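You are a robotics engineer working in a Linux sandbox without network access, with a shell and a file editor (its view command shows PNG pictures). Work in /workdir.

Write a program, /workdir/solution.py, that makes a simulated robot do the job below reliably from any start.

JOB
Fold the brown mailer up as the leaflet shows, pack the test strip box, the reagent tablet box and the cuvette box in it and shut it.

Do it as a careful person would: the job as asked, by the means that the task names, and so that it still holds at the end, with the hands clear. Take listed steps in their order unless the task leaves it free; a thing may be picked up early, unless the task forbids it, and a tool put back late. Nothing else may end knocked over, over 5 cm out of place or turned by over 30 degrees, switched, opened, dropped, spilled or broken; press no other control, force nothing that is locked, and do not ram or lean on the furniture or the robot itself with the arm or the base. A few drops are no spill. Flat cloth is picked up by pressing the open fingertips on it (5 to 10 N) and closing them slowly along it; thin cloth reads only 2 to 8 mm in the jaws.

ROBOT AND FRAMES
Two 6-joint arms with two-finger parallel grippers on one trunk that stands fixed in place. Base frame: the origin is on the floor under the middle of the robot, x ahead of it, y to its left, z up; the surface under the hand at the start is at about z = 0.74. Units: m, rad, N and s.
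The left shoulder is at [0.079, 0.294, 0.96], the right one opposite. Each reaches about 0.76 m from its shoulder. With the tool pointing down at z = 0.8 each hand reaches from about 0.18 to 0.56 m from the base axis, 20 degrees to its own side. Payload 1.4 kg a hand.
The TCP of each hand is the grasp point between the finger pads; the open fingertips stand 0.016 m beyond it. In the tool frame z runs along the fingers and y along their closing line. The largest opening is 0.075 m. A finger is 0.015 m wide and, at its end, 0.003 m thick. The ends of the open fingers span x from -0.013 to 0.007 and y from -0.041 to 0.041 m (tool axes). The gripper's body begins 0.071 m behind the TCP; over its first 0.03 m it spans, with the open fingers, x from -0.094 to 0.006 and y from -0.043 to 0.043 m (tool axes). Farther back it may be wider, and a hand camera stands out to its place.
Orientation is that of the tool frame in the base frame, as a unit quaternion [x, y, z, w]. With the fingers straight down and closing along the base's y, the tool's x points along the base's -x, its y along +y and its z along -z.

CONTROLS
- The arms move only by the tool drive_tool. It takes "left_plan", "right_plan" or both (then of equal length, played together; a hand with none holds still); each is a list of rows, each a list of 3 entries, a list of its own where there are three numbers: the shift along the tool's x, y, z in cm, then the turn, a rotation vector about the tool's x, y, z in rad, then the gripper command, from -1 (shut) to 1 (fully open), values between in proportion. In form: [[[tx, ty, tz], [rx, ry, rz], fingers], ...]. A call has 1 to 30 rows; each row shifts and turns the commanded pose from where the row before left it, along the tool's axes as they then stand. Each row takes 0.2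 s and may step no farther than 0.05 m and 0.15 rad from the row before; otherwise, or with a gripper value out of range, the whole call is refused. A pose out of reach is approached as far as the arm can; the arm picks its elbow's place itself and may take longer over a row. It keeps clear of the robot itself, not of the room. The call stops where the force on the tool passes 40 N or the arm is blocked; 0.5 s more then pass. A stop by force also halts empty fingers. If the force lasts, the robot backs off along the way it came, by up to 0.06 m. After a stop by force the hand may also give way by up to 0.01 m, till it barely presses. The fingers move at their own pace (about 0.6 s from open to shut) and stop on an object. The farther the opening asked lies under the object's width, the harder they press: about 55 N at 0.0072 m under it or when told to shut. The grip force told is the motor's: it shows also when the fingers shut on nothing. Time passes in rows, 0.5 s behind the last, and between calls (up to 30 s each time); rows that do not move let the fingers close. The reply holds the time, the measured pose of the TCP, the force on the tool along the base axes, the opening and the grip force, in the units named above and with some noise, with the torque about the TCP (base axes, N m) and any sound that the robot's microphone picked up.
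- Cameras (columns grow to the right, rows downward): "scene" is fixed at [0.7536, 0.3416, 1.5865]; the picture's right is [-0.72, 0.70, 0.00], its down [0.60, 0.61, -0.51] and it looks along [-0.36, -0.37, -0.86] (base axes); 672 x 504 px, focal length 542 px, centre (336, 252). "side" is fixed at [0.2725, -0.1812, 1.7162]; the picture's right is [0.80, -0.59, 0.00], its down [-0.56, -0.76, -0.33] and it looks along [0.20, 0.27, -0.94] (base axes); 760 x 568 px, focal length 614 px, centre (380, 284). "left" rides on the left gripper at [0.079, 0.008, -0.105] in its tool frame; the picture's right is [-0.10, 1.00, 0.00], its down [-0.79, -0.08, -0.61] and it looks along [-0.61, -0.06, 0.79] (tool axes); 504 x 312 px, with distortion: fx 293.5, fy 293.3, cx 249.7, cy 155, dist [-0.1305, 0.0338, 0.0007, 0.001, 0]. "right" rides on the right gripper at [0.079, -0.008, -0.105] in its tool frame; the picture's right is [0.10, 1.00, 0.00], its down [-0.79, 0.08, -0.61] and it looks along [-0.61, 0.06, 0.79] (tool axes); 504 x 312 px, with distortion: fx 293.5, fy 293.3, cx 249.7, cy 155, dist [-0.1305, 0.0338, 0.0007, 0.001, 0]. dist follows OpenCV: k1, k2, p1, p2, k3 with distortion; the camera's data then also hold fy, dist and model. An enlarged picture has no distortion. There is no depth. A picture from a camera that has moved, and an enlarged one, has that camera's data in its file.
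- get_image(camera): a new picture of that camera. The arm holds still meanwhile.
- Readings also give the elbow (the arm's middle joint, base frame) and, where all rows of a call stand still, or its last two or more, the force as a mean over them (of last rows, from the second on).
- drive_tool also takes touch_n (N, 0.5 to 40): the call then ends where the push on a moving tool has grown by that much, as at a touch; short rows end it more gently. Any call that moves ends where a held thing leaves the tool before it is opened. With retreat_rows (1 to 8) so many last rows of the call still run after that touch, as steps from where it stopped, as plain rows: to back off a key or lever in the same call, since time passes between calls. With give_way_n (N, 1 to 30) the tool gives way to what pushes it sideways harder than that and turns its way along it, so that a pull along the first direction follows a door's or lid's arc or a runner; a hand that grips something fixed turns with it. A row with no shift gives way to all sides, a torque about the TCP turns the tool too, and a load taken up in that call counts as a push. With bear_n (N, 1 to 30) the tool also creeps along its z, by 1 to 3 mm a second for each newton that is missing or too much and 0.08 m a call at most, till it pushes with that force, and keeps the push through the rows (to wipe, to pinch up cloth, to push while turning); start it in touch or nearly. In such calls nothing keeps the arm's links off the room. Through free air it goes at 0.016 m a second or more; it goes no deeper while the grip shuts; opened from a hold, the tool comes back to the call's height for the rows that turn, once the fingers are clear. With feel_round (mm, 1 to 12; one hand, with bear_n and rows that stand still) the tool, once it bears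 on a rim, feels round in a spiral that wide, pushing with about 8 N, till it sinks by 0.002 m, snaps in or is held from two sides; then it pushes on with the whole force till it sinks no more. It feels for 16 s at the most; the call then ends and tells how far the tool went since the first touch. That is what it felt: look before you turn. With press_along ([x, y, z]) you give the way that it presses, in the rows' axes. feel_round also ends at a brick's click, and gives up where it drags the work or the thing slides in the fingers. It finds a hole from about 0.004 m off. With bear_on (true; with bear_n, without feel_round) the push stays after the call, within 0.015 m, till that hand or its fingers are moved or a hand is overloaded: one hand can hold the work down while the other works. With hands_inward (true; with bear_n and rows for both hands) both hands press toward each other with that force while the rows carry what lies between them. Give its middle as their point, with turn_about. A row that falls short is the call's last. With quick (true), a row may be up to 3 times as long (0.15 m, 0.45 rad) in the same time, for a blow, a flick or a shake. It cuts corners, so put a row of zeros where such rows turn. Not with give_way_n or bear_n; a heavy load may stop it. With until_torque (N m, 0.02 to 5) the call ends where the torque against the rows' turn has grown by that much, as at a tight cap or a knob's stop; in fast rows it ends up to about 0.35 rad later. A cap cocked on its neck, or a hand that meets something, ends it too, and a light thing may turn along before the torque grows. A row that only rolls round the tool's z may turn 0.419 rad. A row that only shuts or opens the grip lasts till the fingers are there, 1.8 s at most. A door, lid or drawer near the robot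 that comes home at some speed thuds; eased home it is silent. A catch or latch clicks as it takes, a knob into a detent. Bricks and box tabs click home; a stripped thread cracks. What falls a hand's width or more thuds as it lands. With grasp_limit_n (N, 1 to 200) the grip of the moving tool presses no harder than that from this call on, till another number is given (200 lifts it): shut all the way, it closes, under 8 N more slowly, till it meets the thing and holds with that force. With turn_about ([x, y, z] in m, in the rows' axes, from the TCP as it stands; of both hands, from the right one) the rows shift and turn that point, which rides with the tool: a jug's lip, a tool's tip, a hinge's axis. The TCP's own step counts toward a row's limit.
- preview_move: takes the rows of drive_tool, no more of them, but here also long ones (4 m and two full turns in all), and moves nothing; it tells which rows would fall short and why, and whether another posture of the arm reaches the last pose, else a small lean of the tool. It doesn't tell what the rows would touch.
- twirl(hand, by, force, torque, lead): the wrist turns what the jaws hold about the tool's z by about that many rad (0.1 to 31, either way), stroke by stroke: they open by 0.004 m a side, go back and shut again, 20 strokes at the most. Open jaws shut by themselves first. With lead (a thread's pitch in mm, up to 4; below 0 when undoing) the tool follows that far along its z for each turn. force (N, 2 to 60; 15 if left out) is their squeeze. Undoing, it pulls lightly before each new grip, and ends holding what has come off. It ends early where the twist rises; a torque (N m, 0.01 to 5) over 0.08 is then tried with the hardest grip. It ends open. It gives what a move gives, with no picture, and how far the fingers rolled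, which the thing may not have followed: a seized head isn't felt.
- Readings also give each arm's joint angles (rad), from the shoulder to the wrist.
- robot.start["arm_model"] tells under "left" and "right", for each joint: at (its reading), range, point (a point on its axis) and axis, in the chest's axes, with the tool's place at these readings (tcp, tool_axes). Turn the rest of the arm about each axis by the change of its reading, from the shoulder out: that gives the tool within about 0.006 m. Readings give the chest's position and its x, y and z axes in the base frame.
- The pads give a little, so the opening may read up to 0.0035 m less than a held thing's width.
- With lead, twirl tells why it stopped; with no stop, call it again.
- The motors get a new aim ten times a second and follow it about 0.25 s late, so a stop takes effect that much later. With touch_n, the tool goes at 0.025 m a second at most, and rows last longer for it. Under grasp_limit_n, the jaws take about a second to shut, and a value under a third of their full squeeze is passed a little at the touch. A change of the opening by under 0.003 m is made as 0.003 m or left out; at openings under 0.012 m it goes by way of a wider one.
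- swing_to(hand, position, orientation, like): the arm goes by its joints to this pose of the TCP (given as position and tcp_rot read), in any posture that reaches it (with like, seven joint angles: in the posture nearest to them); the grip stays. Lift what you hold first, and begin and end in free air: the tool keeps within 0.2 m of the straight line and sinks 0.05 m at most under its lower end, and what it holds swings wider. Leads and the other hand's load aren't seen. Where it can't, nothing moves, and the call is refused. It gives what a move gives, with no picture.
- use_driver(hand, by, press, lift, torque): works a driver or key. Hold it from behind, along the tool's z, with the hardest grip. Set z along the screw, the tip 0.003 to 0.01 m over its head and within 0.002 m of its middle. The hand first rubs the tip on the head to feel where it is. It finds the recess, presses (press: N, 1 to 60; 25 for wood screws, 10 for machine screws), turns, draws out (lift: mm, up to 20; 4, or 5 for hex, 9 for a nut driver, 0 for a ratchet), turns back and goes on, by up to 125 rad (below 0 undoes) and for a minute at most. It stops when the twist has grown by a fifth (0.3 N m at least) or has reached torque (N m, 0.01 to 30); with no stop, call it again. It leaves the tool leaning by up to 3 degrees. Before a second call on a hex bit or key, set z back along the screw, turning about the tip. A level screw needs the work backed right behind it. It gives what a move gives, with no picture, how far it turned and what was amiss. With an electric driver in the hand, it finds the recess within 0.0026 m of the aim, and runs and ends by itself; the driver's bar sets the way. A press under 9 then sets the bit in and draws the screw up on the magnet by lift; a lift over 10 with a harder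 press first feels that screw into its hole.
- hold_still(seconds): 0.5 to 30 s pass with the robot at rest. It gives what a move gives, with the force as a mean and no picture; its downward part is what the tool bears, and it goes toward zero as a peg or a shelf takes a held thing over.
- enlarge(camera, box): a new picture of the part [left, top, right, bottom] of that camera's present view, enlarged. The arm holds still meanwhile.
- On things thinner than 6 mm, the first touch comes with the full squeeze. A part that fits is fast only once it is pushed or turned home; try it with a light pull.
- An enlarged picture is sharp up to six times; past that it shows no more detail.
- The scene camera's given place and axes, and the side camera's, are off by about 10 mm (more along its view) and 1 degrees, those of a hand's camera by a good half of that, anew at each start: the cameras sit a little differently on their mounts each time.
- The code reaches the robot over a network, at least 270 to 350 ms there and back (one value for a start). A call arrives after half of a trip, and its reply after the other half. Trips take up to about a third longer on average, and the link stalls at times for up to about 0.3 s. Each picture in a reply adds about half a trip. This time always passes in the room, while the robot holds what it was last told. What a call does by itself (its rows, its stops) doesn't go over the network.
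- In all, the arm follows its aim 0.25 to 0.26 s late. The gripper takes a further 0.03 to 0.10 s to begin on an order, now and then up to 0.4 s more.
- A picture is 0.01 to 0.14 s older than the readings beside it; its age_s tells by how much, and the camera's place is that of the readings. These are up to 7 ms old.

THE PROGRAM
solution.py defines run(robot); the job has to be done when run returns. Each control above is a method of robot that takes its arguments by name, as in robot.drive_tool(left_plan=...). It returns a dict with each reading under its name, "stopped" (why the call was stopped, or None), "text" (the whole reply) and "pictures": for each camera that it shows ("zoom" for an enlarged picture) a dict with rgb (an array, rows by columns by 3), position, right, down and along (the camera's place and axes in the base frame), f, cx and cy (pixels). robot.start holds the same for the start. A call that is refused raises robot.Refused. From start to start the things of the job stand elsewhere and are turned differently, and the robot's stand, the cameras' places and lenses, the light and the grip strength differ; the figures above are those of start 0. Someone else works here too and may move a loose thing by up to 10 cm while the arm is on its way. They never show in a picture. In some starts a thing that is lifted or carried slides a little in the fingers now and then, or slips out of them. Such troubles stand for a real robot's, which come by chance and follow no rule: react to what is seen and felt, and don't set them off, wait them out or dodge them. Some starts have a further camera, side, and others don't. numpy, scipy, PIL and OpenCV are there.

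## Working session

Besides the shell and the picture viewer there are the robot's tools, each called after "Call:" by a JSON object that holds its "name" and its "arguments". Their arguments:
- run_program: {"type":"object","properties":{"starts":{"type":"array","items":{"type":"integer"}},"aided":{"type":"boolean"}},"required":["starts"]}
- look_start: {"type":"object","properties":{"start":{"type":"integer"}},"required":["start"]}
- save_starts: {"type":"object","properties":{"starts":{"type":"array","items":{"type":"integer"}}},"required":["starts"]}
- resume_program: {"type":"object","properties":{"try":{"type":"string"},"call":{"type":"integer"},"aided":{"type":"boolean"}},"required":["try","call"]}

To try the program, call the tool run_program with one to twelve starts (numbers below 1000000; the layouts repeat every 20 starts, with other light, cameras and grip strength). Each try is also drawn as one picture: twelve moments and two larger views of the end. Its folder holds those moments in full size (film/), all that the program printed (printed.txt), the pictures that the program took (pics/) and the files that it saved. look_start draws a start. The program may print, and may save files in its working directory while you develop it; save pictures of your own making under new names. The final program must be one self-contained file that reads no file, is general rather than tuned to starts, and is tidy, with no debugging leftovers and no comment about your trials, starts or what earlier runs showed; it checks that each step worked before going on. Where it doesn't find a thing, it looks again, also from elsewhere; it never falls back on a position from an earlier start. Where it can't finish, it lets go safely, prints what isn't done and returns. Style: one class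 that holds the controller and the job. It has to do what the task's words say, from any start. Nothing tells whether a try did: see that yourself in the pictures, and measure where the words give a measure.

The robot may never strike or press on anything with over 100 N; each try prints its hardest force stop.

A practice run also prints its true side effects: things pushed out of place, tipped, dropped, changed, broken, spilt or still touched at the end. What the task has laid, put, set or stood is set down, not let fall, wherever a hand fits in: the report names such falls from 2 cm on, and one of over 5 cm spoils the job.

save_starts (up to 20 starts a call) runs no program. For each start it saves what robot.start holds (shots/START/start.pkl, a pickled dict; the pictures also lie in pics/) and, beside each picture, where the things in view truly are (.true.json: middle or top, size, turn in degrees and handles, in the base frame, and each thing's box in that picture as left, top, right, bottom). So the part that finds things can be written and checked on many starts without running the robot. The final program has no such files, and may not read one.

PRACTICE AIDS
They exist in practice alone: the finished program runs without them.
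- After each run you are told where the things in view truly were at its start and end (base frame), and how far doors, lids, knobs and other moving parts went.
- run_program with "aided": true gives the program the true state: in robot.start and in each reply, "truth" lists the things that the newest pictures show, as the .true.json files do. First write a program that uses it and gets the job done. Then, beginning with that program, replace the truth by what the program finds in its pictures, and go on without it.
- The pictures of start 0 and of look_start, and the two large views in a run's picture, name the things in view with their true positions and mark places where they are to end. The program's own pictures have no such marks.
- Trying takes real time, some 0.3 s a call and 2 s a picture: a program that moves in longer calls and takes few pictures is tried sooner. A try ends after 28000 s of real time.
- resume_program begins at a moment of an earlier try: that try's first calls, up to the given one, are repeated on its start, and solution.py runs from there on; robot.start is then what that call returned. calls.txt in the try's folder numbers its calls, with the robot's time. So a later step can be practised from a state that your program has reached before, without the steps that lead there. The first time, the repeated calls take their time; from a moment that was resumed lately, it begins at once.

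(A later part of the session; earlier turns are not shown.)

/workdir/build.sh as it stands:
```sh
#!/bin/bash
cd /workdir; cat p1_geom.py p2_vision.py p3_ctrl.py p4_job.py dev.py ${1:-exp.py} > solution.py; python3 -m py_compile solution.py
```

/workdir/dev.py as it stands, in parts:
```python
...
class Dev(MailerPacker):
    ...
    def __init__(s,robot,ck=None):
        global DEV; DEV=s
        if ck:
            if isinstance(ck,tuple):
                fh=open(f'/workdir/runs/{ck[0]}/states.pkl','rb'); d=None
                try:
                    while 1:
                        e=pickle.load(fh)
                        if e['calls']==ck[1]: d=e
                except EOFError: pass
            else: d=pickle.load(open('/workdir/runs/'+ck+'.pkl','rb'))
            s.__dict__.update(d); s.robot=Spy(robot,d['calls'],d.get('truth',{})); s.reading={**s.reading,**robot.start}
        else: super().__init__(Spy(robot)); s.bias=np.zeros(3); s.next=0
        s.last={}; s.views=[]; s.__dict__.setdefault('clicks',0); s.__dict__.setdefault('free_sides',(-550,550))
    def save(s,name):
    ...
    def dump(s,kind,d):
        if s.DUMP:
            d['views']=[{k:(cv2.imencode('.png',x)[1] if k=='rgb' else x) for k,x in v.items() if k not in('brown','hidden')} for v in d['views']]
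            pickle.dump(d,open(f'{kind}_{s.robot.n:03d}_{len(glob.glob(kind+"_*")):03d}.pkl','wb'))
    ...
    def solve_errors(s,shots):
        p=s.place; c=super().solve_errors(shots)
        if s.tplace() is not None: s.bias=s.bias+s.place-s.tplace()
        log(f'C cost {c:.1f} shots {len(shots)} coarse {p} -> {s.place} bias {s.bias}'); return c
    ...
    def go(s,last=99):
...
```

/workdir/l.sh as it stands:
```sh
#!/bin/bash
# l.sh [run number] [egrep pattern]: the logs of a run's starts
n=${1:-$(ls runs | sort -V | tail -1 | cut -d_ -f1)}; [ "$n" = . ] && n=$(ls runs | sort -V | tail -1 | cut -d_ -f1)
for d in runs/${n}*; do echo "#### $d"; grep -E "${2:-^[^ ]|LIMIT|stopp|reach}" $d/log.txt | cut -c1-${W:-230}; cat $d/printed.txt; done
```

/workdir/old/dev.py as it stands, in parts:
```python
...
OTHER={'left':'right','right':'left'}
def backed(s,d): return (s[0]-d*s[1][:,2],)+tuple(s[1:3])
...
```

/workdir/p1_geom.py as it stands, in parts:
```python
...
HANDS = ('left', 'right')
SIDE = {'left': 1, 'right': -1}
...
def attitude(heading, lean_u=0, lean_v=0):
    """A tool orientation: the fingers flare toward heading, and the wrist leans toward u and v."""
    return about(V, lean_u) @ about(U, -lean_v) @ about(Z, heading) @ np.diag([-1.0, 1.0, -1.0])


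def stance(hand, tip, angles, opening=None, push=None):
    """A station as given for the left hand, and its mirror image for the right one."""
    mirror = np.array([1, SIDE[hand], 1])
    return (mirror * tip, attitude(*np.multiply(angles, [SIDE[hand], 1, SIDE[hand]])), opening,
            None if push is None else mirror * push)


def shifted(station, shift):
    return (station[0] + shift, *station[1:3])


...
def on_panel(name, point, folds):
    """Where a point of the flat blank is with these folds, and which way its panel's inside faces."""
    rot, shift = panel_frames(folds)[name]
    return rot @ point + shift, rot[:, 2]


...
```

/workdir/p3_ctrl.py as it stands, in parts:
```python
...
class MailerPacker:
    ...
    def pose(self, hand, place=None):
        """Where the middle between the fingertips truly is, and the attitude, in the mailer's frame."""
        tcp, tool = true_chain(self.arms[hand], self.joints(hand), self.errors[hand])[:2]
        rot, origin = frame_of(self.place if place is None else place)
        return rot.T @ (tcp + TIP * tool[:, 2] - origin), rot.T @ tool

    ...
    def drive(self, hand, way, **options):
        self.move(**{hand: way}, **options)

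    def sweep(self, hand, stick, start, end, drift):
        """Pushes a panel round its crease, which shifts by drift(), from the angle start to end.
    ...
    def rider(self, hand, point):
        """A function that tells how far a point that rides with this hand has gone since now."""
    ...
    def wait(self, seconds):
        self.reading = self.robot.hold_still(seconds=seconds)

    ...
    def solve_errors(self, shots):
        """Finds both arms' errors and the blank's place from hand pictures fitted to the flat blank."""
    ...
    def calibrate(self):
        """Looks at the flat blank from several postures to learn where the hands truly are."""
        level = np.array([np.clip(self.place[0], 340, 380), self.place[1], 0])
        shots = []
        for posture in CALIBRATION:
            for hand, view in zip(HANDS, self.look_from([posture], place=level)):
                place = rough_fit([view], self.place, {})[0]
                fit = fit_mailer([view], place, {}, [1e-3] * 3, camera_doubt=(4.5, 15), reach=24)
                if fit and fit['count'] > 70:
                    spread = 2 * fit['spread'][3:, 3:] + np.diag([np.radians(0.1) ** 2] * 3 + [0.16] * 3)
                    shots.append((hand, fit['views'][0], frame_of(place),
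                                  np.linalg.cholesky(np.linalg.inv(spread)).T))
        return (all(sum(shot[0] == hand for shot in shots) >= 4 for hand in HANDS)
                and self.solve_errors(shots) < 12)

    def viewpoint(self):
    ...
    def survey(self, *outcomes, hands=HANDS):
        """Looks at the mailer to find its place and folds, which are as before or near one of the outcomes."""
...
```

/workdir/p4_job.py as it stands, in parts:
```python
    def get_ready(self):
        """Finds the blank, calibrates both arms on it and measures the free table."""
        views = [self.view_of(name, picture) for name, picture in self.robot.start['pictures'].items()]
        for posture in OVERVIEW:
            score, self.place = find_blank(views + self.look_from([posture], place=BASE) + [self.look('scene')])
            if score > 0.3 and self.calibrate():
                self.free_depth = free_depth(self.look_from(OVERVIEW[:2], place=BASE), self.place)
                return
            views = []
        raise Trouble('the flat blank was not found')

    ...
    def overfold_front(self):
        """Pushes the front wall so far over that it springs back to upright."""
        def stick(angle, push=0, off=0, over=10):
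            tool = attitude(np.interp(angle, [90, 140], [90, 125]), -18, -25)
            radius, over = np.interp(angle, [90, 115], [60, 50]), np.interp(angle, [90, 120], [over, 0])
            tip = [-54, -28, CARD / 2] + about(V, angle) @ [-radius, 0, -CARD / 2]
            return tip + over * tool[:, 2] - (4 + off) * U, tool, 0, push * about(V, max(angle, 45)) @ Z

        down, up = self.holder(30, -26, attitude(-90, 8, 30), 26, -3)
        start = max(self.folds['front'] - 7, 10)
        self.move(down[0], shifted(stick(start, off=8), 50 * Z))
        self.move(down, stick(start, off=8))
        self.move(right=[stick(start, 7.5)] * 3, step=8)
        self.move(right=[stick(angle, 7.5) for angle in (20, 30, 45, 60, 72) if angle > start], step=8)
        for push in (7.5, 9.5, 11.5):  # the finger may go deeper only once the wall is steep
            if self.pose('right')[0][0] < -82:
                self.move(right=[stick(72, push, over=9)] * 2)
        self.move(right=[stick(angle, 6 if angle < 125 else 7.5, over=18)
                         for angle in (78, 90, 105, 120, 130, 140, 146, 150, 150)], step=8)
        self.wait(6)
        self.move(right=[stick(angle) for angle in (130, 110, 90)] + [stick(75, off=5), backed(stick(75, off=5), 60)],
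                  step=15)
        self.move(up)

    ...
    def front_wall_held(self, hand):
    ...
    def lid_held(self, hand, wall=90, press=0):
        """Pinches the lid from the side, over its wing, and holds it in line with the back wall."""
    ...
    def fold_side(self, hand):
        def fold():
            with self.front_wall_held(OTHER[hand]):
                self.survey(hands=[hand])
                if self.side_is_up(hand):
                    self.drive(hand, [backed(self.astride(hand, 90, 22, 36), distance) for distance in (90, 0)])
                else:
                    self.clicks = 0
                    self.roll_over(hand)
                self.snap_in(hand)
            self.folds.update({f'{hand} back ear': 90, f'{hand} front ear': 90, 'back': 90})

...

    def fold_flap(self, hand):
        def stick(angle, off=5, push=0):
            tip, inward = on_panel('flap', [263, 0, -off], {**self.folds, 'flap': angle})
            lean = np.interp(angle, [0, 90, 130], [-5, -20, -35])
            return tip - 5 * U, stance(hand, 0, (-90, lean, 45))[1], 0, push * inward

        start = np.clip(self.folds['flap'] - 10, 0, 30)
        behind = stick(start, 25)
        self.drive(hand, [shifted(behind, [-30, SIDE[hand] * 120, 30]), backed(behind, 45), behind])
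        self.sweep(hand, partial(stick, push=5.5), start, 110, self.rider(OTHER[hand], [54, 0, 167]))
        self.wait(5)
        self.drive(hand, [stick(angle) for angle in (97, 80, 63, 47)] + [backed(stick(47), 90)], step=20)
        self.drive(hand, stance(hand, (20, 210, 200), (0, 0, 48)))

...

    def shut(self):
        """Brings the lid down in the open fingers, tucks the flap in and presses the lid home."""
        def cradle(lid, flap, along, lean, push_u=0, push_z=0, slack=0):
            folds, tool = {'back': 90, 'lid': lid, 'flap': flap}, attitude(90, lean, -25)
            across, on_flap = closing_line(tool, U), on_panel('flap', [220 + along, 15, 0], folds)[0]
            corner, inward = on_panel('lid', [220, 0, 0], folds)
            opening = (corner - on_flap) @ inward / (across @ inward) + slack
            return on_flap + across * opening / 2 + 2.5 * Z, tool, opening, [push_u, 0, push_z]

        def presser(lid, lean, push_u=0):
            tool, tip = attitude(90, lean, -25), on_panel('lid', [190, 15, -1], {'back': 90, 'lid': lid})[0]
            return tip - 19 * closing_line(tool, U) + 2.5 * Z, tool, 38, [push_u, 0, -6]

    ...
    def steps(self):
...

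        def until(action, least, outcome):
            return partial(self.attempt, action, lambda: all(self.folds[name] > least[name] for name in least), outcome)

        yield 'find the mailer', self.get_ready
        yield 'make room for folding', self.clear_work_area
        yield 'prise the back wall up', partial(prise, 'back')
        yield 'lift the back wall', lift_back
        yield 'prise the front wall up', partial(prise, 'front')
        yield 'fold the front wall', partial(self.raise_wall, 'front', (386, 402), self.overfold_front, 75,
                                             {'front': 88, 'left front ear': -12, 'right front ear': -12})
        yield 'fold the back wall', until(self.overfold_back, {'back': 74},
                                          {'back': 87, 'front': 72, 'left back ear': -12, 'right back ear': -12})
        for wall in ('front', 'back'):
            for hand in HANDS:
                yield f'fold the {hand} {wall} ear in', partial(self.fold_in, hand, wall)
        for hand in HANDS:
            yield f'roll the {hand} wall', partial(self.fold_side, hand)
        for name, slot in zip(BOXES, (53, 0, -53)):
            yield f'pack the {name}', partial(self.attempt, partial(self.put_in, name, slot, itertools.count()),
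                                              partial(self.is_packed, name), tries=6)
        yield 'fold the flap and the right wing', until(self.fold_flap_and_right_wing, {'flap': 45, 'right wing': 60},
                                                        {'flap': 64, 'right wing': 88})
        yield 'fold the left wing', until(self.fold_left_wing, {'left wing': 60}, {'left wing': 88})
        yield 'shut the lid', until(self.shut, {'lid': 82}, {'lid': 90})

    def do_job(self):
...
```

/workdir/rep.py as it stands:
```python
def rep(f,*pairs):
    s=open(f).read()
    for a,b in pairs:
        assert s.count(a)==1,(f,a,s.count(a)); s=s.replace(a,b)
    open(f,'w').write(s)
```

```bash
cd /workdir; grep -h '^C' runs/0[5-7]*/log.txt | awk '{print $3, $5}' | sort -n | uniq -c | awk '{printf "%s:%sx%s ", $2,$3,$1}'; echo; grep -H '^C' runs/0[5-7]*/log.txt | awk '$3>3' | cut -c1-140; ls runs/079_start70/pics | head -60 | tr '\n' ' '; sed -n 1,358p p2_vision.py | sed -n '1,215p'
```

```text
(np.float64(100.0),:x3 1.3:12x2 1.5:12x3 1.6:12x7 1.7:12x7 1.8:12x5 1.9:12x7 2.0:12x7 2.1:12x4 2.2:11x1 2.2:12x3 2.3:12x8 2.4:12x3 2.5:12x2 2.8:12x1 3.8:12x1 9.9:12x1 
runs/079_start66/log.txt:C cost 3.8 shots 12 coarse [330. 102.  16.] -> [308.3  90.8  14.7] bias [-3.7 -5.2 -0.3]
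runs/079_start70/log.txt:C cost 9.9 shots 12 coarse [372.  36.  28.] -> [354.8  16.9  34.6] bias [ 1.8 -1.1 -0.4]
000_left.json 000_left.png 000_right.json 000_right.png 000_scene.json 000_scene.png 000_side.json 000_side.png 002_left.json 002_left.png 003_right.json 003_right.png 004_scene.json 004_scene.png 006_left.json 006_left.png 007_right.json 007_right.png 010_left.json 010_left.png 011_right.json 011_right.png 013_left.json 013_left.png 014_right.json 014_right.png 017_left.json 017_left.png 018_right.json 018_right.png 021_left.json 021_left.png 022_right.json 022_right.png 024_left.json 024_left.png 025_right.json 025_right.png 029_left.json 029_left.png 030_right.json 030_right.png 032_left.json 032_left.png 033_right.json 033_right.png 037_left.json 037_left.png 038_right.json 038_right.png 041_left.json 041_left.png 042_right.json 042_right.png 044_left.json 044_left.png 046_right.json 046_right.png 048_left.json 048_left.png 

def rim_samples(spacing=4.0):
    """For each panel, points along the top and bottom of its outline and the outline's direction."""
    samples = {}
    for name, panel in PANELS.items():
        corners = np.array(panel[3], float)
        points, ways = [], []
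        for a, b in zip(corners, np.roll(corners, -1, 0)):
            length = np.linalg.norm(b - a)
            count = max(1, round(length / spacing))
            for k in range(count):
                for z in (0, CARD):
                    points.append([*(a + (b - a) * (k + 0.5) / count), z])
                    ways.append([*((b - a) / length), 0])
        solid = np.array([[*corner, z] for corner in corners for z in (0, CARD)])
        samples[name] = np.array(points), np.array(ways), solid
    return samples


RIMS = rim_samples()


def to_pixels(view, points):
    """Pixels of points that are given in the camera's own axes."""
    xy = points[:, :2] / np.maximum(points[:, 2:], 1e-3)
    if view.get('dist') is not None:
        k1, k2, p1, p2 = view['dist'][:4]
        r2 = np.minimum((xy ** 2).sum(1, keepdims=True), 1.6)
        x, y = xy[:, :1], xy[:, 1:]
        xy = xy * (1 + k1 * r2 + k2 * r2 * r2) + np.c_[2 * p1 * x * y + p2 * (r2 + 2 * x * x),
                                                       p1 * (r2 + 2 * y * y) + 2 * p2 * x * y]
    return xy * [view['f'], view.get('fy', view['f'])] + [view['cx'], view['cy']]


def project(view, points):
    return to_pixels(view, (np.atleast_2d(points) - view['eye']) @ view['rot'].T)


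def nudged(view, change):
    """The view with its camera turned about a point in front of it, and shifted."""
    rot = turn(change[:3]) @ view['rot']
    pivot = view['eye'] + view['depth'] * view['rot'][2]
    return {**view, 'rot': rot, 'eye': pivot - rot.T @ (view['depth'] * Z + change[3:])}


def sample(image, pixels):
    pixels = pixels.astype(np.float32)
    return cv2.remap(image, pixels[..., 0], pixels[..., 1], cv2.INTER_LINEAR, borderMode=cv2.BORDER_CONSTANT)


def own_fingers(rgb):
    """Where a hand camera's picture shows the dark gripper it rides on."""
    light = cv2.GaussianBlur(rgb.max(2).astype(np.float32), (0, 0), 1)
    dark = (light < 0.22 * np.percentile(light, 85)).astype(np.uint8)
    dark[:100] = 0
    dark[-3:] = 1
    labels = cv2.connectedComponents(dark)[1]
    return cv2.dilate((labels == labels[-1, 0]).astype(np.uint8), np.ones((7, 7))) > 0


def brownness(rgb):
    """1 on brown card, -1 on the blue table and about 0 on grey things, in light and in shadow."""
    smooth = cv2.GaussianBlur(rgb.astype(np.float32), (0, 0), 0.7)
    red, blue, light = smooth[..., 0], smooth[..., 2], smooth.mean(2)
    hue = (red - blue) / (red + blue + 12)
    lit = light > 0.8 * np.percentile(light, 60)
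    card, table = hue[lit & (hue > 0.08)], hue[lit & (hue < -0.08)]
    high = np.median(card) if len(card) > 200 else 0.22
    low = np.median(table) if len(table) > 200 else -0.22
    return np.clip((hue - (high + low) / 2) / (0.3 * (high - low)), -1, 1).astype(np.float32)


def box_colour(view, name, leeway):
    """Where a view has the colour of this box, judged against the colour of the table."""
    logs = np.log(cv2.GaussianBlur(view['rgb'].astype(np.float32), (0, 0), 0.7) + 8)
    table = logs[(view['brown'] < -0.5) & (view['rgb'].max(2) < 225)]
    table = table if len(table) > 200 else logs.reshape(-1, 3)
    logs -= np.median(table[table[:, 1] >= np.median(table[:, 1])], 0)
    warmth, redness, light = logs[..., 0] - logs[..., 2], logs[..., 0] - logs[..., 1], logs.mean(2)
    shade = np.maximum(-light, 0)
    if name == 'test strip box':
        mask = redness > 0.47 + 0.18 * shade - leeway
    elif name == 'reagent tablet box':
        mask = warmth < -0.22 - 0.36 * shade + leeway
    else:
        mask = warmth > np.clip(0.26 - 0.3 * light, 0.18, 0.3) - 0.7 * leeway
        mask &= (warmth < 0.55 + (0.3 + leeway) * np.maximum(0.25 - light, 0)) & (shade < 1.2)
    mask = cv2.morphologyEx((mask & (view['hidden'] == 0)).astype(np.uint8), cv2.MORPH_OPEN, np.ones((2, 2)))
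    gaps = 3 if name == 'cuvette box' else 7  # the print breaks the coloured boxes up
    mask = cv2.morphologyEx(mask, cv2.MORPH_CLOSE, np.ones((gaps, gaps)))
    return cv2.morphologyEx(mask, cv2.MORPH_OPEN, np.ones((5, 5)))


def find_boxes(view, name):
    """Score (1 at best) and place of each patch of a view that may be this box, lying flat."""
    length, width, height = BOXES[name]
    foot = height * (0.7 if name == 'cuvette box' else 0.4)
    corners = np.array([(u * length / 2, v * width / 2, z) for u in (1, -1) for v in (1, -1) for z in (foot, height)])

    def outline(place):
        rot, origin = frame_of(place)
        return cv2.convexHull(project(view, corners @ rot.T + origin).astype(np.float32))

    def overlap(place):
        model = outline(place)
        both = cv2.intersectConvexConvex(model, patch)[0]
        return both / (cv2.contourArea(model) + cv2.contourArea(patch) - both)

    found = []
    masks = [box_colour(view, name, leeway) for leeway in (0, 0.1, -0.1)]
    for contour in sum((tuple(cv2.findContours(mask, cv2.RETR_EXTERNAL, cv2.CHAIN_APPROX_SIMPLE)[0])
                        for mask in masks), ()):
        patch = cv2.convexHull(contour.astype(np.float32))
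        if cv2.contourArea(contour) < max(120, 0.55 * cv2.contourArea(patch)):
            continue
        middle = on_level(view, (patch.min(0) + patch.max(0)).ravel() / 2, (foot + height) / 2)
        if not (100 < middle[0] < 800 and abs(middle[1]) < 620):
            continue
        place = max((np.r_[middle, yaw] for yaw in range(-90, 90, 10)), key=overlap)
        for step in (4, 2, 2, 1, 1, 0.5):
            for unit in np.eye(3):
                place = max((place + k * step * unit for k in (0, -1, 1, -2, 2)), key=overlap)
        found.append((overlap(place), place))
    return distinct(found)


def distinct(found):
    """Of scored places, the best of each that lie close together; the best of all first."""
    kept = []
    for score, place in sorted(found, key=lambda item: -item[0]):
        if all(np.linalg.norm((place - other)[:2]) > 30 for _, other in kept):
            kept.append((score, place))
    return kept


def share_inside(view, name, place):
    """What share of this box's top a view shows between the mailer's walls."""
    rot, origin = frame_of(place)
    points = np.array([(u, v, 20) for u in range(-48, 49, 2) for v in range(-86, 87, 2)]) @ rot.T + origin
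    return 4 * sample(box_colour(view, name, 0.05), project(view, points)[None]).sum() / np.prod(BOXES[name][:2])


def on_level(view, pixel, height):
    """The x and y at which a pixel's ray comes down to this height over the table."""
    ray = Z.copy()
    for _ in range(12):
        ray[:2] += (pixel - to_pixels(view, ray[None])[0]) / view['f']
    ray = ray @ view['rot']
    return (view['eye'] + ray * (TABLE + height - view['eye'][2]) / min(ray[2], -1e-3))[:2]


def from_above(view, xs, ys):
    """A view's brownness, laid out on a grid on the table; 0 where unseen."""
    points = np.stack([*np.meshgrid(xs, ys, indexing='ij'), np.full((len(xs), len(ys)), TABLE)], -1)
    seen = (points.reshape(-1, 3) - view['eye']) @ view['rot'].T
    pixels = np.where(seen[:, 2:] > 20, to_pixels(view, seen), -9)
    return sample(view['brown'], pixels.reshape(len(xs), len(ys), 2))


def footprint(place, xs, ys):
    """Which cells of a grid on the table the flat blank covers."""
    mask = np.zeros((len(xs), len(ys)), np.uint8)
    for panel in PANELS.values():
        corners = np.array(panel[3]) @ about(Z, place[2])[:2, :2].T + place[:2]
        cells = (corners - [xs[0], ys[0]])[:, ::-1] / (xs[1] - xs[0])
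        cv2.fillConvexPoly(mask, np.round(cells * 16).astype(np.int32), 1, shift=4)
    return mask


def find_blank(views):
    """The score (1 at best) and place at which the flat blank covers card and has table around it."""
    xs, ys, around = np.arange(0, 900, 6.0), np.arange(-600, 600, 6.0), np.arange(-318, 319, 6.0)
    charts = np.array([from_above(view, xs, ys) for view in views])
    chart = (charts.sum(0) / (np.abs(charts).sum(0) + 0.2)).astype(np.float32)
    best = -1, None
    for yaw in range(-180, 180, 4):
        inside = footprint(np.array([0, 0, yaw]), around, around)
        ring = cv2.dilate(inside, np.ones((9, 9))) - inside
        score = cv2.filter2D(chart, -1, (inside / inside.sum() - ring / ring.sum()) / 2,
                             borderType=cv2.BORDER_CONSTANT)
        row, col = np.unravel_index(score.argmax(), score.shape)
        if score[row, col] > best[0]:
            best = score[row, col], np.array([xs[row], ys[col], yaw])
    return best


def free_depth(views, place):
    """Up to which x the table is free behind the flat blank."""
    xs, ys = np.arange(place[0], 900, 4.0), np.arange(-90, 90, 4.0)
    table = np.any([from_above(view, xs, ys) < -0.5 for view in views], 0)
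    free = (table | (cv2.dilate(footprint(place, xs, ys), np.ones((7, 7))) > 0)).mean(1) > 0.5
    return xs[np.argmin(np.r_[free[:-1], False])]


def free_sides(views):
    """The y at which the table ends on the right and on the left; a wall may stand there."""
    xs, ys = np.arange(340, 520, 8.0), np.arange(-800, 800, 4.0)
    table = ys[np.any([from_above(view, xs, ys) < -0.5 for view in views], 0).mean(0) > 0.4]
    return table.min(initial=-SURE_WIDTH), table.max(initial=SURE_WIDTH)


def against_table(view, depth):
    """The view, with brown counting as card only where the free table lies behind it."""
    points = np.array([(x, y, TABLE) for x in np.linspace(150, depth, 12) for y in np.linspace(-550, 550, 23)])
    seen = (points - view['eye']) @ view['rot'].T
    pixels = np.clip(to_pixels(view, seen[seen[:, 2] > 15]), -2e4, 2e4).astype(np.int32)
    table = cv2.fillConvexPoly(np.zeros_like(view['brown']), cv2.convexHull(pixels), 1)
    return {**view, 'brown': np.minimum(view['brown'], table)}


def placed_frames(place, folds):
    rot, origin = frame_of(place)
    return {name: (rot @ r, rot @ t + origin) for name, (r, t) in panel_frames(folds).items()}
```

```bash
cd /workdir; grep -B7 -A3 '^X' runs/079_start74/log.txt | cut -c1-210; grep -B3 -A1 '^X' runs/079_start79/log.txt | cut -c1-210;  grep -B3 -A4 '^X' runs/079_start73/log.txt | cut -c1-210; for d in runs/07[5-9]*; do grep -HE 'fold_wing:13(6|7)' $d/log.txt | grep '|l' | sed -n 2p | sed -e 's/.*start//' -e 's/.log.txt:/ /' | cut -c1-150 ; done 2>/dev/null
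```

```text
  #355 snap_in:1311 |r [ -7 -92  23] e[-1.   1.3  0.1] F[ 2  2 -1] g13.9 > rt=73 ri=99
  #356 snap_in:1311 |r [ -7 -92  23] e[-0.8  0.8  0.3] F[-1  5 -2] g12.5 > rt=70 ri=106
  #357 snap_in:1318 |r [ -8 -93  24] e[-1.9  1.   0.7] F[-2 -2  1] g8.7 > ro=90 ri=110
  #358 snap_in:1318 |r [ -8 -95  22] e[-1.9 -0.6  0.2] F[ 0  2 11] g8.7 > 
  #359 snap_in:1318 |r [-10 -96  19] e[-3.6 -2.3 -0.9] F[-3 -2 26] g8.7 > rt=73 ri=107
  #360 snap_in:1318 |r [-11 -98  16] e[-5.4 -4.  -1.2] F[-6 -1 29] g9.0 > rt=78 ri=103
  #363 snap_in:1318 |r [ -6 -94  22] e[-0.2 -0.1  8. ] F[-1  0  5] g9.0 > rt=82 ri=99 TH=1
X let_go Interrupted('stopped in row 2 (right hand): the force on the tool passed its limit at 40 N (the readings are from after the stop); the commanded pose is now the measured one')
  #364 let_go:767 |r [322 -87 108] e[-0.8 -1.5 -1.9] F[ 1  1 -2] g55.7 > 
  #365 let_go:767 |l [329 122 114] e[ 0.6  0.  -0.4] F[ 2 -1 -1] g26.4 > 
  #366 survey:881 |l [-30 159 171] e[ 0.2 -0.6  0.8] F[-3  0  0] g75.1 |r [ -28 -159  170] e[1.7 0.5 0.1] F[2 1 1] g74.5 > 
  #86 prise:1125 |l [ 85 101  -2] e[ 0.4 -3.1 -4.9] F[ 1  1 21] g54.2 > back=4
  #87 prise:1125 |l [ 84 100   1] e[-0.1 -3.7 -4.9] F[ 4 -1 22] g54.2 > back=9
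  #90 prise:1125 |l [ 70 104   1] e[-14.    0.3  -6.8] F[0 0 0] g0.0 > back=0 U=6 V=3
X let_go Slipped('stopped in row 1 (left hand): the held thing left the tool; the commanded pose is now the measured one')
  #91 let_go:767 |l [348 104  99] e[-1.1 -0.9 -1.1] F[ 1  0 -2] g0.0 > 
--
  #183 prise:1125 |l [-87 102   4] e[-3.6 -1.7 -4.3] F[-3  2 22] g54.0 > front=14
  #184 prise:1125 |l [-86 102   6] e[-2.9 -1.9 -4.7] F[-4  1 21] g54.0 > lfe=-2 front=19
  #187 prise:1125 |l [-69 103   3] e[ 12.8  -1.  -10.7] F[-2  1  0] g0.0 > back=42 lfe=1 front=4 U=-8 V=3
X let_go Slipped('stopped in row 1 (left hand): the held thing left the tool; the commanded pose is now the measured one')
  #188 let_go:767 |l [315 103  97] e[-2.4 -0.7 -0.5] F[ 3 -3 -1] g0.0 > 
--
  #204 prise:1121 |l [-89 102  -2] e[-4.7 -1.8 -2.6] F[-2  1 24] g55.2 > lfe=-0
  #205 prise:1125 |l [-88 103   0] e[-3.8 -1.3 -3. ] F[-2 -1 25] g55.2 > front=8
  #206 prise:1125 |l [-83 102   1] e[ 1.1 -2.2 -4.3] F[ 1  0 21] g43.7 > front=2
X let_go Interrupted('the front wall slipped from the finger')
  #207 let_go:767 |l [271 107 100] e[-0.5 -0.3 -0.4] F[-3  3 -1] g55.4 > front=3
  #392 pick_up:987 |l [484 432   6] e[-0.9  0.4  0.3] F[-2  0  2] g64.0 > 
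  #393 pick_up:989 |l [485 432   6] e[-0.1  0.4 -0.1] F[-1  0  0] g39.5 > 
  #396 carry:996 |l [438 343  36] e[ 64.3 335.   27.2] F[ 1 -1  0] g0.0 > 
X let_go Slipped('stopped in row 7 (left hand): the held thing left the tool; the commanded pose is now the measured one')
  #397 let_go:767 |l [385 344 120] e[ 1.1  0.4 -0.5] F[ 2  0 -1] g0.0 > 
  #398 let_go:767 |r [ 339 -198  166] e[ 0.2  0.3 -1.7] F[ 0  1 -1] g74.9 > 
  #399 survey:881 |l [-30 159 172] e[-0.  -1.   1.8] F[-4  0 -1] g74.6 |r [ -31 -159  170] e[-1.   0.6  0. ] F[ 2 -1  0] g74.9 > 
  #402 survey:881 |l [ 10 170 169] e[ 0.4  0.4 -0.7] F[ 2 -1  1] g74.6 |r [  10 -170  170] e[-0.3  0.3 -0.4] F[ 1  0 -2] g74.9 > 
52   #487 fold_wing:1371 |l [ 27  64 112] e[ 4.3 -1.   2.8] F[-3  2  1] g0.0 > front=88 lw=136
66   #505 fold_wing:1371 |l [ 26  65 112] e[ 5.3 -0.2  3.2] F[ 0  0 -4] g0.0 > front=88 lw=135 U=1
67   #475 fold_wing:1371 |l [ 27  64 111] e[ 4.7 -1.3  2.7] F[0 1 1] g0.0 > front=88 lw=138 floor=0
69   #488 fold_wing:1371 |l [ 25  63 111] e[ 4.5 -2.2  1.6] F[1 1 0] g0.0 > lw=136 front=88
73   #498 fold_wing:1371 |l [ 26  65 111] e[ 4.3 -0.1  1.7] F[ 0  2 -1] g0.0 > front=88 lw=135
74   #482 fold_wing:1371 |l [ 26  66 111] e[4.7 0.8 2.4] F[ 3  2 -1] g0.0 > front=88 lw=135
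76   #514 fold_wing:1371 |l [ 28  65 111] e[ 4.1 -0.7  3. ] F[-2  1 -1] g0.0 > front=88 lw=133 lid=-1 floor=0
77   #484 fold_wing:1371 |l [ 25  63 110] e[ 3.7 -2.   1.6] F[-2  2 -1] g0.0 > front=88 lw=137 U=1
78   #484 fold_wing:1371 |l [ 28  65 111] e[ 5.2 -0.9  2.1] F[ 2  2 -1] g0.0 > front=88 lw=137 U=1
79   #565 fold_wing:1371 |l [ 26  65 111] e[ 4.4 -0.1  2. ] F[-1  2  0] g0.0 > lw=133 front=88
```

```bash
cd /workdir; for d in runs/07*; do grep -B1 -A0 'wait' $d/log.txt | grep 'shut:' | head -1 | cut -c1-100 | sed -e "s/^/${d:5} /"; done 2>/dev/null | awk '/\|r/' | head -50; grep -h '^S' runs/07*/log.txt | grep -oE ' lid=(7|8|9)[0-9](\([0-9]+\))?' | sort | uniq -c | tr '\n' ' '
```

```text
070_start2   #500 shut:1310 |r [-59   8  53] e[-2.3 -7.2 -1. ] F[-5 -4 11] g56.3 > flap=48
073_start2   #483 shut:1381 |r [-62  13  51] e[-5.1 -1.6 -3.6] F[0 0 4] g56.3 > lid=89 flap=91
074_start33   #508 shut:1384 |r [-58  13  54] e[-1.2 -2.  -0.7] F[1 0 3] g56.6 > lid=87 flap=92
074_start39   #541 shut:1384 |r [-58  13  52] e[-1.3 -2.3 -1.7] F[0 0 4] g56.4 > lid=87 flap=92
074_start46   #542 shut:1384 |r [-56  14  53] e[ 0.  -0.6 -0.8] F[3 1 3] g56.5 > lid=86 flap=93
074_start47   #517 shut:1384 |r [-59  12  51] e[-2.4 -2.5 -3. ] F[-1 -2  3] g56.6 > lid=88 flap=91
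074_start50   #518 shut:1384 |r [-58  13  52] e[-1.8 -1.6 -2.4] F[ 0 -1  3] g55.7 > lid=88 flap=91
076_start28   #538 shut:1397 |r [-39  13  67] e[ 1.2 -2.3 -0.7] F[-1  0  4] g37.8 > lid=89 flap=90
076_start35   #553 shut:1397 |r [-38  14  66] e[ 2.  -1.1 -1.5] F[-2 -1  3] g38.1 > lid=90 flap=89
076_start60   #535 shut:1397 |r [-38  13  66] e[ 2.  -1.5 -1.4] F[-3 -2  2] g38.2 > lid=90 flap=90
076_start61   #514 shut:1397 |r [-37  14  66] e[ 2.4 -1.  -1.4] F[-3 -1  4] g38.2 > lid=90 flap=90
076_start63   #610 shut:1397 |r [-38  13  65] e[ 1.9 -1.8 -2.4] F[-2 -2  2] g38.2 > lid=90 flap=89
076_start64   #524 shut:1397 |r [-38  13  65] e[ 1.7 -2.4 -2.5] F[-2 -1  3] g38.2 > lid=91 flap=89
076_start65   #519 shut:1397 |r [-39  14  65] e[ 1.3 -0.9 -2.2] F[-2  0  2] g39.1 > lid=91 flap=89
079_start52   #533 shut:1416 |r [-38  14  65] e[ 1.8 -1.2 -2.6] F[-2  0  4] g37.4 > lid=91 flap=88
079_start66   #548 shut:1416 |r [-39  13  65] e[ 1.3 -2.  -2.3] F[-2 -2  2] g37.8 > lid=90 flap=89
079_start67   #517 shut:1416 |r [-38  14  66] e[ 1.8 -0.8 -1.4] F[-2  0  3] g37.7 > lid=90 flap=90
079_start69   #531 shut:1416 |r [-38  13  66] e[ 1.5 -2.  -1.7] F[-4 -2  2] g37.8 > lid=90 flap=90
079_start73   #541 shut:1416 |r [-39  13  64] e[ 1.3 -1.7 -2.9] F[-2 -1  3] g39.0 > lid=91 flap=88
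079_start74   #524 shut:1416 |r [-38  13  64] e[ 1.8 -2.1 -3.2] F[-2 -2  4] g38.0 > lid=91 flap=88
079_start76   #556 shut:1416 |r [-38  14  75] e[ 1.6 -1.3  7.4] F[-3 -5 21] g37.2 > 
079_start77   #527 shut:1416 |r [-39  13  64] e[ 0.8 -1.9 -2.7] F[0 0 3] g39.1 > lid=91 flap=88
079_start78   #526 shut:1416 |r [-38  14  64] e[ 2.1 -1.  -2.8] F[-1 -2  2] g38.0 > lid=91 flap=89
079_start79   #609 shut:1416 |r [-38  14  65] e[ 1.5 -1.2 -2. ] F[-3 -1  3] g39.1 > lid=90 flap=89
      1  lid=79       1  lid=79(92)       1  lid=86(92)       1  lid=87(92)       2  lid=88(92)       1  lid=89(86)       2  lid=89(92)       5  lid=90       1  lid=90(87)       1  lid=90(88)       2  lid=91       2  lid=91(87)       4  lid=91(88) 
```

```bash
cd /workdir; python - <<'E'
from rep import rep
s=open('p4_job.py').read()
a=s.index("    def fold_flap(self, hand):"); b=s.index("    def shut(self):")
new='''    def fold_flap(self):
        def stick(angle, off=5, push=0):
            tip, inward = on_panel('flap', [263, 0, -off], {**self.folds, 'flap': angle})
            lean = np.interp(angle, [0, 90, 130], [-5, -20, -35])
            return tip - 5 * U, attitude(90, lean, -45), 0, push * inward

        with self.lid_held('left'):
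            start = np.clip(self.folds['flap'] - 10, 0, 30)
            behind = stick(start, 25)
            self.drive('right', [shifted(behind, [-30, -120, 30]), backed(behind, 45), behind])
            self.sweep('right', partial(stick, push=5.5), start, 110, self.rider('left', [54, 0, 167]))
            self.wait(5)
            self.drive('right', [stick(angle) for angle in (97, 80, 63, 47)] + [backed(stick(47), 90)], step=20)
            self.drive('right', stance('right', (20, 210, 200), (0, 0, 48)))

    def fold_wing(self, hand):
        def stick(angle, off=5, push=0):
            tip, inward = on_panel(name, [163, SIDE[hand] * 124, -off], {**self.folds, name: angle})
            lean = np.interp(angle, [0, 60, 150], [10, 0, -14])
            return tip, stance(hand, 0, (78, lean, 50))[1], 0, push * inward

        name = hand + ' wing'
        with self.front_wall_held(OTHER[hand]):
            self.survey(hands=[hand])
            start = min(self.folds[name], 40)
            behind, drift = stick(start, 22), self.rider(OTHER[hand], [54, SIDE[hand] * 87, 110])
            self.drive(hand, [backed(behind, 110), backed(behind, 45), behind])
            self.drive(hand, [stick(angle, push=4.5) for angle in np.linspace(start, 135, 11)], step=12)
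            self.sweep(hand, partial(stick, push=4), 135, 160, drift)
            self.wait(5)
            self.drive(hand, [stick(angle) for angle in (120, 100, 80, 62)] + [backed(stick(62), 90)], step=20)

'''
open('p4_job.py','w').write(s[:a]+new+s[b:])
rep('p4_job.py',
("""        yield 'fold the flap and the right wing', until(self.fold_flap_and_right_wing, {'flap': 45, 'right wing': 60},
                                                        {'flap': 64, 'right wing': 88})
        yield 'fold the left wing', until(self.fold_left_wing, {'left wing': 60}, {'left wing': 88})
        yield 'shut the lid', until(self.shut, {'lid': 82}, {'lid': 90})
""","""        yield 'fold the flap', until(self.fold_flap, 'flap', 45, {'flap': 64})
        for hand in HANDS:
            wing = hand + ' wing'
            yield f'fold the {wing}', until(partial(self.fold_wing, hand), wing, 60, {wing: 88})
        yield 'shut the lid', partial(self.attempt, self.shut, lambda: self.pressed_home and self.folds['lid'] > 82,
                                      {'lid': 90})
"""),
("""        def until(action, least, outcome):
            return partial(self.attempt, action, lambda: all(self.folds[name] > least[name] for name in least), outcome)
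""","""        def until(action, crease, least, outcome):
            return partial(self.attempt, action, lambda: self.folds[crease] > least, outcome)
"""),
("until(self.overfold_back, {'back': 74},","until(self.overfold_back, 'back', 74,"),
("""        self.wait(6)
        last = presser(92, 9)
""","""        self.wait(6)
        self.pressed_home = self.pose('right')[0][2] < 70.5
        last = presser(92, 9)
"""))
rep('p3_ctrl.py',
("        self.clicks = 0\n\n","        self.clicks = 0\n        self.pressed_home = False\n\n"))
rep('p4_job.py',
("""            if score > 0.3 and self.calibrate():
""","""            if score > 0.3 and any(self.calibrate() < most for most in (3, 4.5, 9)):
"""))
rep('p3_ctrl.py',
('''        """Looks at the flat blank from several postures to learn where the hands truly are."""''',
 '''        """Learns where the hands truly are from pictures of the flat blank; gives the misfit that is left."""'''),
("""        return (all(sum(shot[0] == hand for shot in shots) >= 4 for hand in HANDS)
                and self.solve_errors(shots) < 12)
""","""        enough = all(sum(shot[0] == hand for shot in shots) >= 4 for hand in HANDS)
        return self.solve_errors(shots) if enough else np.inf
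"""))
rep('dev.py',("s.__dict__.setdefault('clicks',0);","s.__dict__.setdefault('clicks',0); s.__dict__.setdefault('pressed_home',False);"),
("        p=s.place; c=super().solve_errors(shots)","        p=s.place; s.dump('cal',dict(views=[x[1] for x in shots],rest=[(x[0],x[2],x[3]) for x in shots],place=p,arms=s.arms)); c=super().solve_errors(shots)"))
E
cat > exp.py <<'E'
def run(robot):
    Dev(robot).go(0)
E
./build.sh
```

```text
(no output)
```

Call:
{"name": "run_program", "arguments": {"starts": [70,66], "aided": true}}

```text
start 70: the program ran to its end; ended at 264 s after 174 calls; force stops 0; side effects: none; picture: runs/082_start70/film.png
truly, at the start (base frame, m): brown mailer middle [0.353, 0.018, 0.741], turned -55.0 degrees; test strip box middle [0.402, 0.495, 0.748], turned 142.0 degrees; brown mailer inside top [0.356, 0.02, 0.743], turned -55.0 degrees; reagent tablet box middle [0.535, 0.368, 0.749], turned -17.0 degrees; cuvette box middle [0.565, -0.22, 0.748], turned -134.0 degrees; brown mailer front wall middle [0.284, -0.03, 0.741], turned to 0.0 degrees (shut 90.0, open 0.0); brown mailer right front ear middle [0.352, -0.127, 0.741], turned to -0.0 degrees (shut 90.0, open 0.0); brown mailer left front ear middle [0.217, 0.068, 0.741], turned to -0.0 degrees (shut 90.0, open 0.0); brown mailer right outer wall middle [0.426, -0.088, 0.741], turned to -0.0 degrees (shut 90.0, open 0.0); brown mailer left outer wall middle [0.279, 0.124, 0.741], turned to -0.0 degrees (shut 90.0, open 0.0); brown mailer right wall top middle [0.446, -0.116, 0.741], turned to 0.0 degrees (shut 90.0, open 0.0); brown mailer left wall top middle [0.26, 0.152, 0.741], turned to 0.0 degrees (shut 90.0, open 0.0); brown mailer left inner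 wall middle [0.241, 0.179, 0.741], turned to 0.0 degrees (shut 90.0, open 0.0); brown mailer back wall middle [0.422, 0.066, 0.741], turned to -0.0 degrees (shut 90.0, open 0.0); brown mailer left back ear middle [0.354, 0.163, 0.741], turned to 0.0 degrees (shut 90.0, open 0.0); brown mailer right inner wall middle [0.465, -0.143, 0.741], turned to 0.0 degrees (shut 90.0, open 0.0)
truly, at the end (base frame, m): brown mailer middle [0.353, 0.018, 0.741], turned -55.0 degrees; test strip box middle [0.402, 0.495, 0.748], turned 142.0 degrees; brown mailer inside top [0.356, 0.02, 0.743], turned -55.0 degrees; reagent tablet box middle [0.535, 0.368, 0.749], turned -17.0 degrees; cuvette box middle [0.565, -0.22, 0.748], turned -134.0 degrees; brown mailer left outer wall middle [0.279, 0.124, 0.741], turned to -0.0 degrees (shut 90.0, open 0.0); brown mailer left wall top middle [0.26, 0.152, 0.741], turned to 0.0 degrees (shut 90.0, open 0.0); brown mailer left back ear middle [0.354, 0.163, 0.741], turned to 0.0 degrees (shut 90.0, open 0.0); brown mailer left inner wall middle [0.241, 0.179, 0.741], turned to 0.0 degrees (shut 90.0, open 0.0); brown mailer right front ear middle [0.352, -0.127, 0.741], turned to -0.0 degrees (shut 90.0, open 0.0); brown mailer front wall middle [0.284, -0.03, 0.741], turned to 0.0 degrees (shut 90.0, open 0.0); brown mailer left front ear middle [0.217, 0.068, 0.741], turned to -0.0 degrees (shut 90.0, open 0.0); brown mailer left lid wing middle [0.428, 0.203, 0.741], turned to 0.0 degrees (shut 90.0, open 0.0); brown mailer right outer wall middle [0.426, -0.088, 0.741], turned to -0.0 degrees (shut 90.0, open 0.0); brown mailer back wall middle [0.422, 0.066, 0.741], turned to -0.0 degrees (shut 90.0, open 0.0); brown mailer right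 wall top middle [0.446, -0.116, 0.741], turned to 0.0 degrees (shut 90.0, open 0.0)
truly, parts that move: brown mailer front wall turns from 90 (shut) to 0 (open) degrees: 0 at the start, 0 to 0 on the way, 0 at the end; brown mailer right front ear turns from 90 (shut) to 0 (open) degrees: -0 at the start, -0 to -0 on the way, -0 at the end; brown mailer left front ear turns from 90 (shut) to 0 (open) degrees: -0 at the start, -0 to -0 on the way, -0 at the end; brown mailer right outer wall turns from 90 (shut) to 0 (open) degrees: -0 at the start, -0 to -0 on the way, -0 at the end; brown mailer left outer wall turns from 90 (shut) to 0 (open) degrees: -0 at the start, -0 to -0 on the way, -0 at the end; brown mailer right wall top turns from 90 (shut) to 0 (open) degrees: 0 at the start, 0 to 0 on the way, 0 at the end; brown mailer left wall top turns from 90 (shut) to 0 (open) degrees: 0 at the start, 0 to 0 on the way, 0 at the end; brown mailer left inner wall turns from 90 (shut) to 0 (open) degrees: 0 at the start, 0 to 0 on the way, 0 at the end

start 66: the program ran to its end; ended at 39 s after 28 calls; force stops 0; side effects: none; picture: runs/082_start66/film.png
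truly, at the start (base frame, m): brown mailer middle [0.312, 0.096, 0.741], turned -75.0 degrees; test strip box middle [0.389, 0.403, 0.748], turned 85.0 degrees; brown mailer inside top [0.316, 0.097, 0.743], turned -75.0 degrees; reagent tablet box middle [0.25, 0.408, 0.749], turned -113.0 degrees; cuvette box middle [0.303, -0.199, 0.748], turned 109.0 degrees; brown mailer right front ear middle [0.262, -0.04, 0.741], turned to -0.0 degrees (shut 90.0, open 0.0); brown mailer front wall middle [0.231, 0.074, 0.741], turned to 0.0 degrees (shut 90.0, open 0.0); brown mailer right outer wall middle [0.345, -0.029, 0.741], turned to -0.0 degrees (shut 90.0, open 0.0); brown mailer right wall top middle [0.354, -0.062, 0.741], turned to 0.0 degrees (shut 90.0, open 0.0); brown mailer right inner wall middle [0.362, -0.094, 0.741], turned to 0.0 degrees (shut 90.0, open 0.0); brown mailer left inner wall middle [0.262, 0.285, 0.741], turned to 0.0 degrees (shut 90.0, open 0.0); brown mailer right back ear middle [0.423, 0.002, 0.741], turned to 0.0 degrees (shut 90.0, open 0.0); brown mailer back wall middle [0.394, 0.117, 0.741], turned to -0.0 degrees (shut 90.0, open 0.0); brown mailer left wall top middle [0.27, 0.253, 0.741], turned to 0.0 degrees (shut 90.0, open 0.0); brown mailer left outer wall middle [0.279, 0.22, 0.741], turned to -0.0 degrees (shut 90.0, open 0.0); brown mailer left back ear middle [0.362, 0.232, 0.741], turned to 0.0 degrees (shut 90.0, open 0.0)
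truly, at the end (base frame, m): brown mailer middle [0.312, 0.096, 0.741], turned -75.0 degrees; test strip box middle [0.389, 0.403, 0.748], turned 85.0 degrees; brown mailer inside top [0.316, 0.097, 0.743], turned -75.0 degrees; reagent tablet box middle [0.25, 0.408, 0.749], turned -113.0 degrees; cuvette box middle [0.303, -0.199, 0.748], turned 109.0 degrees; brown mailer back wall middle [0.394, 0.117, 0.741], turned to -0.0 degrees (shut 90.0, open 0.0); brown mailer right inner wall middle [0.362, -0.094, 0.741], turned to 0.0 degrees (shut 90.0, open 0.0); brown mailer lid middle [0.474, 0.139, 0.741], turned to -0.0 degrees (shut 90.0, open 0.0); brown mailer right wall top middle [0.354, -0.062, 0.741], turned to 0.0 degrees (shut 90.0, open 0.0); brown mailer left back ear middle [0.362, 0.232, 0.741], turned to 0.0 degrees (shut 90.0, open 0.0); brown mailer left lid wing middle [0.446, 0.245, 0.741], turned to 0.0 degrees (shut 90.0, open 0.0); brown mailer right outer wall middle [0.345, -0.029, 0.741], turned to -0.0 degrees (shut 90.0, open 0.0); brown mailer right back ear middle [0.423, 0.002, 0.741], turned to 0.0 degrees (shut 90.0, open 0.0); brown mailer left outer wall middle [0.279, 0.22, 0.741], turned to -0.0 degrees (shut 90.0, open 0.0); brown mailer right lid wing middle [0.502, 0.033, 0.741], turned to 0.0 degrees (shut 90.0, open 0.0); brown mailer tuck flap middle [0.55, 0.159, 0.741], turned to -0.0 degrees (shut 90.0, open 0.0)
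truly, parts that move: brown mailer right front ear turns from 90 (shut) to 0 (open) degrees: -0 at the start, -0 to -0 on the way, -0 at the end; brown mailer front wall turns from 90 (shut) to 0 (open) degrees: 0 at the start, 0 to 0 on the way, 0 at the end; brown mailer right outer wall turns from 90 (shut) to 0 (open) degrees: -0 at the start, -0 to -0 on the way, -0 at the end; brown mailer right wall top turns from 90 (shut) to 0 (open) degrees: 0 at the start, 0 to 0 on the way, 0 at the end; brown mailer right inner wall turns from 90 (shut) to 0 (open) degrees: 0 at the start, 0 to 0 on the way, 0 at the end; brown mailer left inner wall turns from 90 (shut) to 0 (open) degrees: 0 at the start, 0 to 0 on the way, 0 at the end; brown mailer right back ear turns from 90 (shut) to 0 (open) degrees: 0 at the start, 0 to 0 on the way, 0 at the end; brown mailer back wall turns from 90 (shut) to 0 (open) degrees: -0 at the start, -0 to -0 on the way, -0 at the end
```

```bash
cd /workdir; W=190 ./l.sh . 
```

```text
#### runs/082_start66
== 0 find the mailer: call 0 t 0 real 0
C cost 3.0 shots 12 coarse [330. 102.  16.] -> [308.4  91.2  14.5] bias [-3.6 -4.8 -0.5]
== end: call 28 t 38 real 58
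E test strip box [151.3 278.  160. ] 0.748 0
E reagent tablet box [ 17.9 317.6 -38. ] 0.749 0
E cuvette box [ -82.4 -283.4 -176. ] 0.748 0
#### runs/082_start70
== 0 find the mailer: call 0 t 0 real 0
C cost 9.2 shots 12 coarse [372.  36.  28.] -> [354.9  17.4  34.6] bias [ 1.9 -0.6 -0.4]
C cost 27.9 shots 12 coarse [354.9  17.4  34.6] -> [350.8  15.3  34.2] bias [-2.2 -2.7 -0.8]
C cost 23.4 shots 12 coarse [350.8  15.3  34.2] -> [347.3  12.3  34.3] bias [-5.7 -5.7 -0.7]
C cost 20.0 shots 12 coarse [390.  12.  36.] -> [356.9  15.2  34.4] bias [ 3.9 -2.8 -0.6]
C cost 16.8 shots 12 coarse [356.9  15.2  34.4] -> [352.6  15.6  34.6] bias [-0.4 -2.4 -0.4]
C cost 25.5 shots 12 coarse [352.6  15.6  34.6] -> [349.7  14.8  34.3] bias [-3.3 -3.2 -0.7]
C cost 18.4 shots 12 coarse [354.  18.  32.] -> [350.8  15.6  34.7] bias [-2.2 -2.4 -0.3]
C cost 28.0 shots 12 coarse [350.8  15.6  34.7] -> [349.   14.6  34.3] bias [-4.  -3.4 -0.7]
C cost 24.5 shots 12 coarse [349.   14.6  34.3] -> [348.   11.6  34.4] bias [-5.  -6.4 -0.6]
X FAILED find the mailer Trouble('the flat blank was not found')
```

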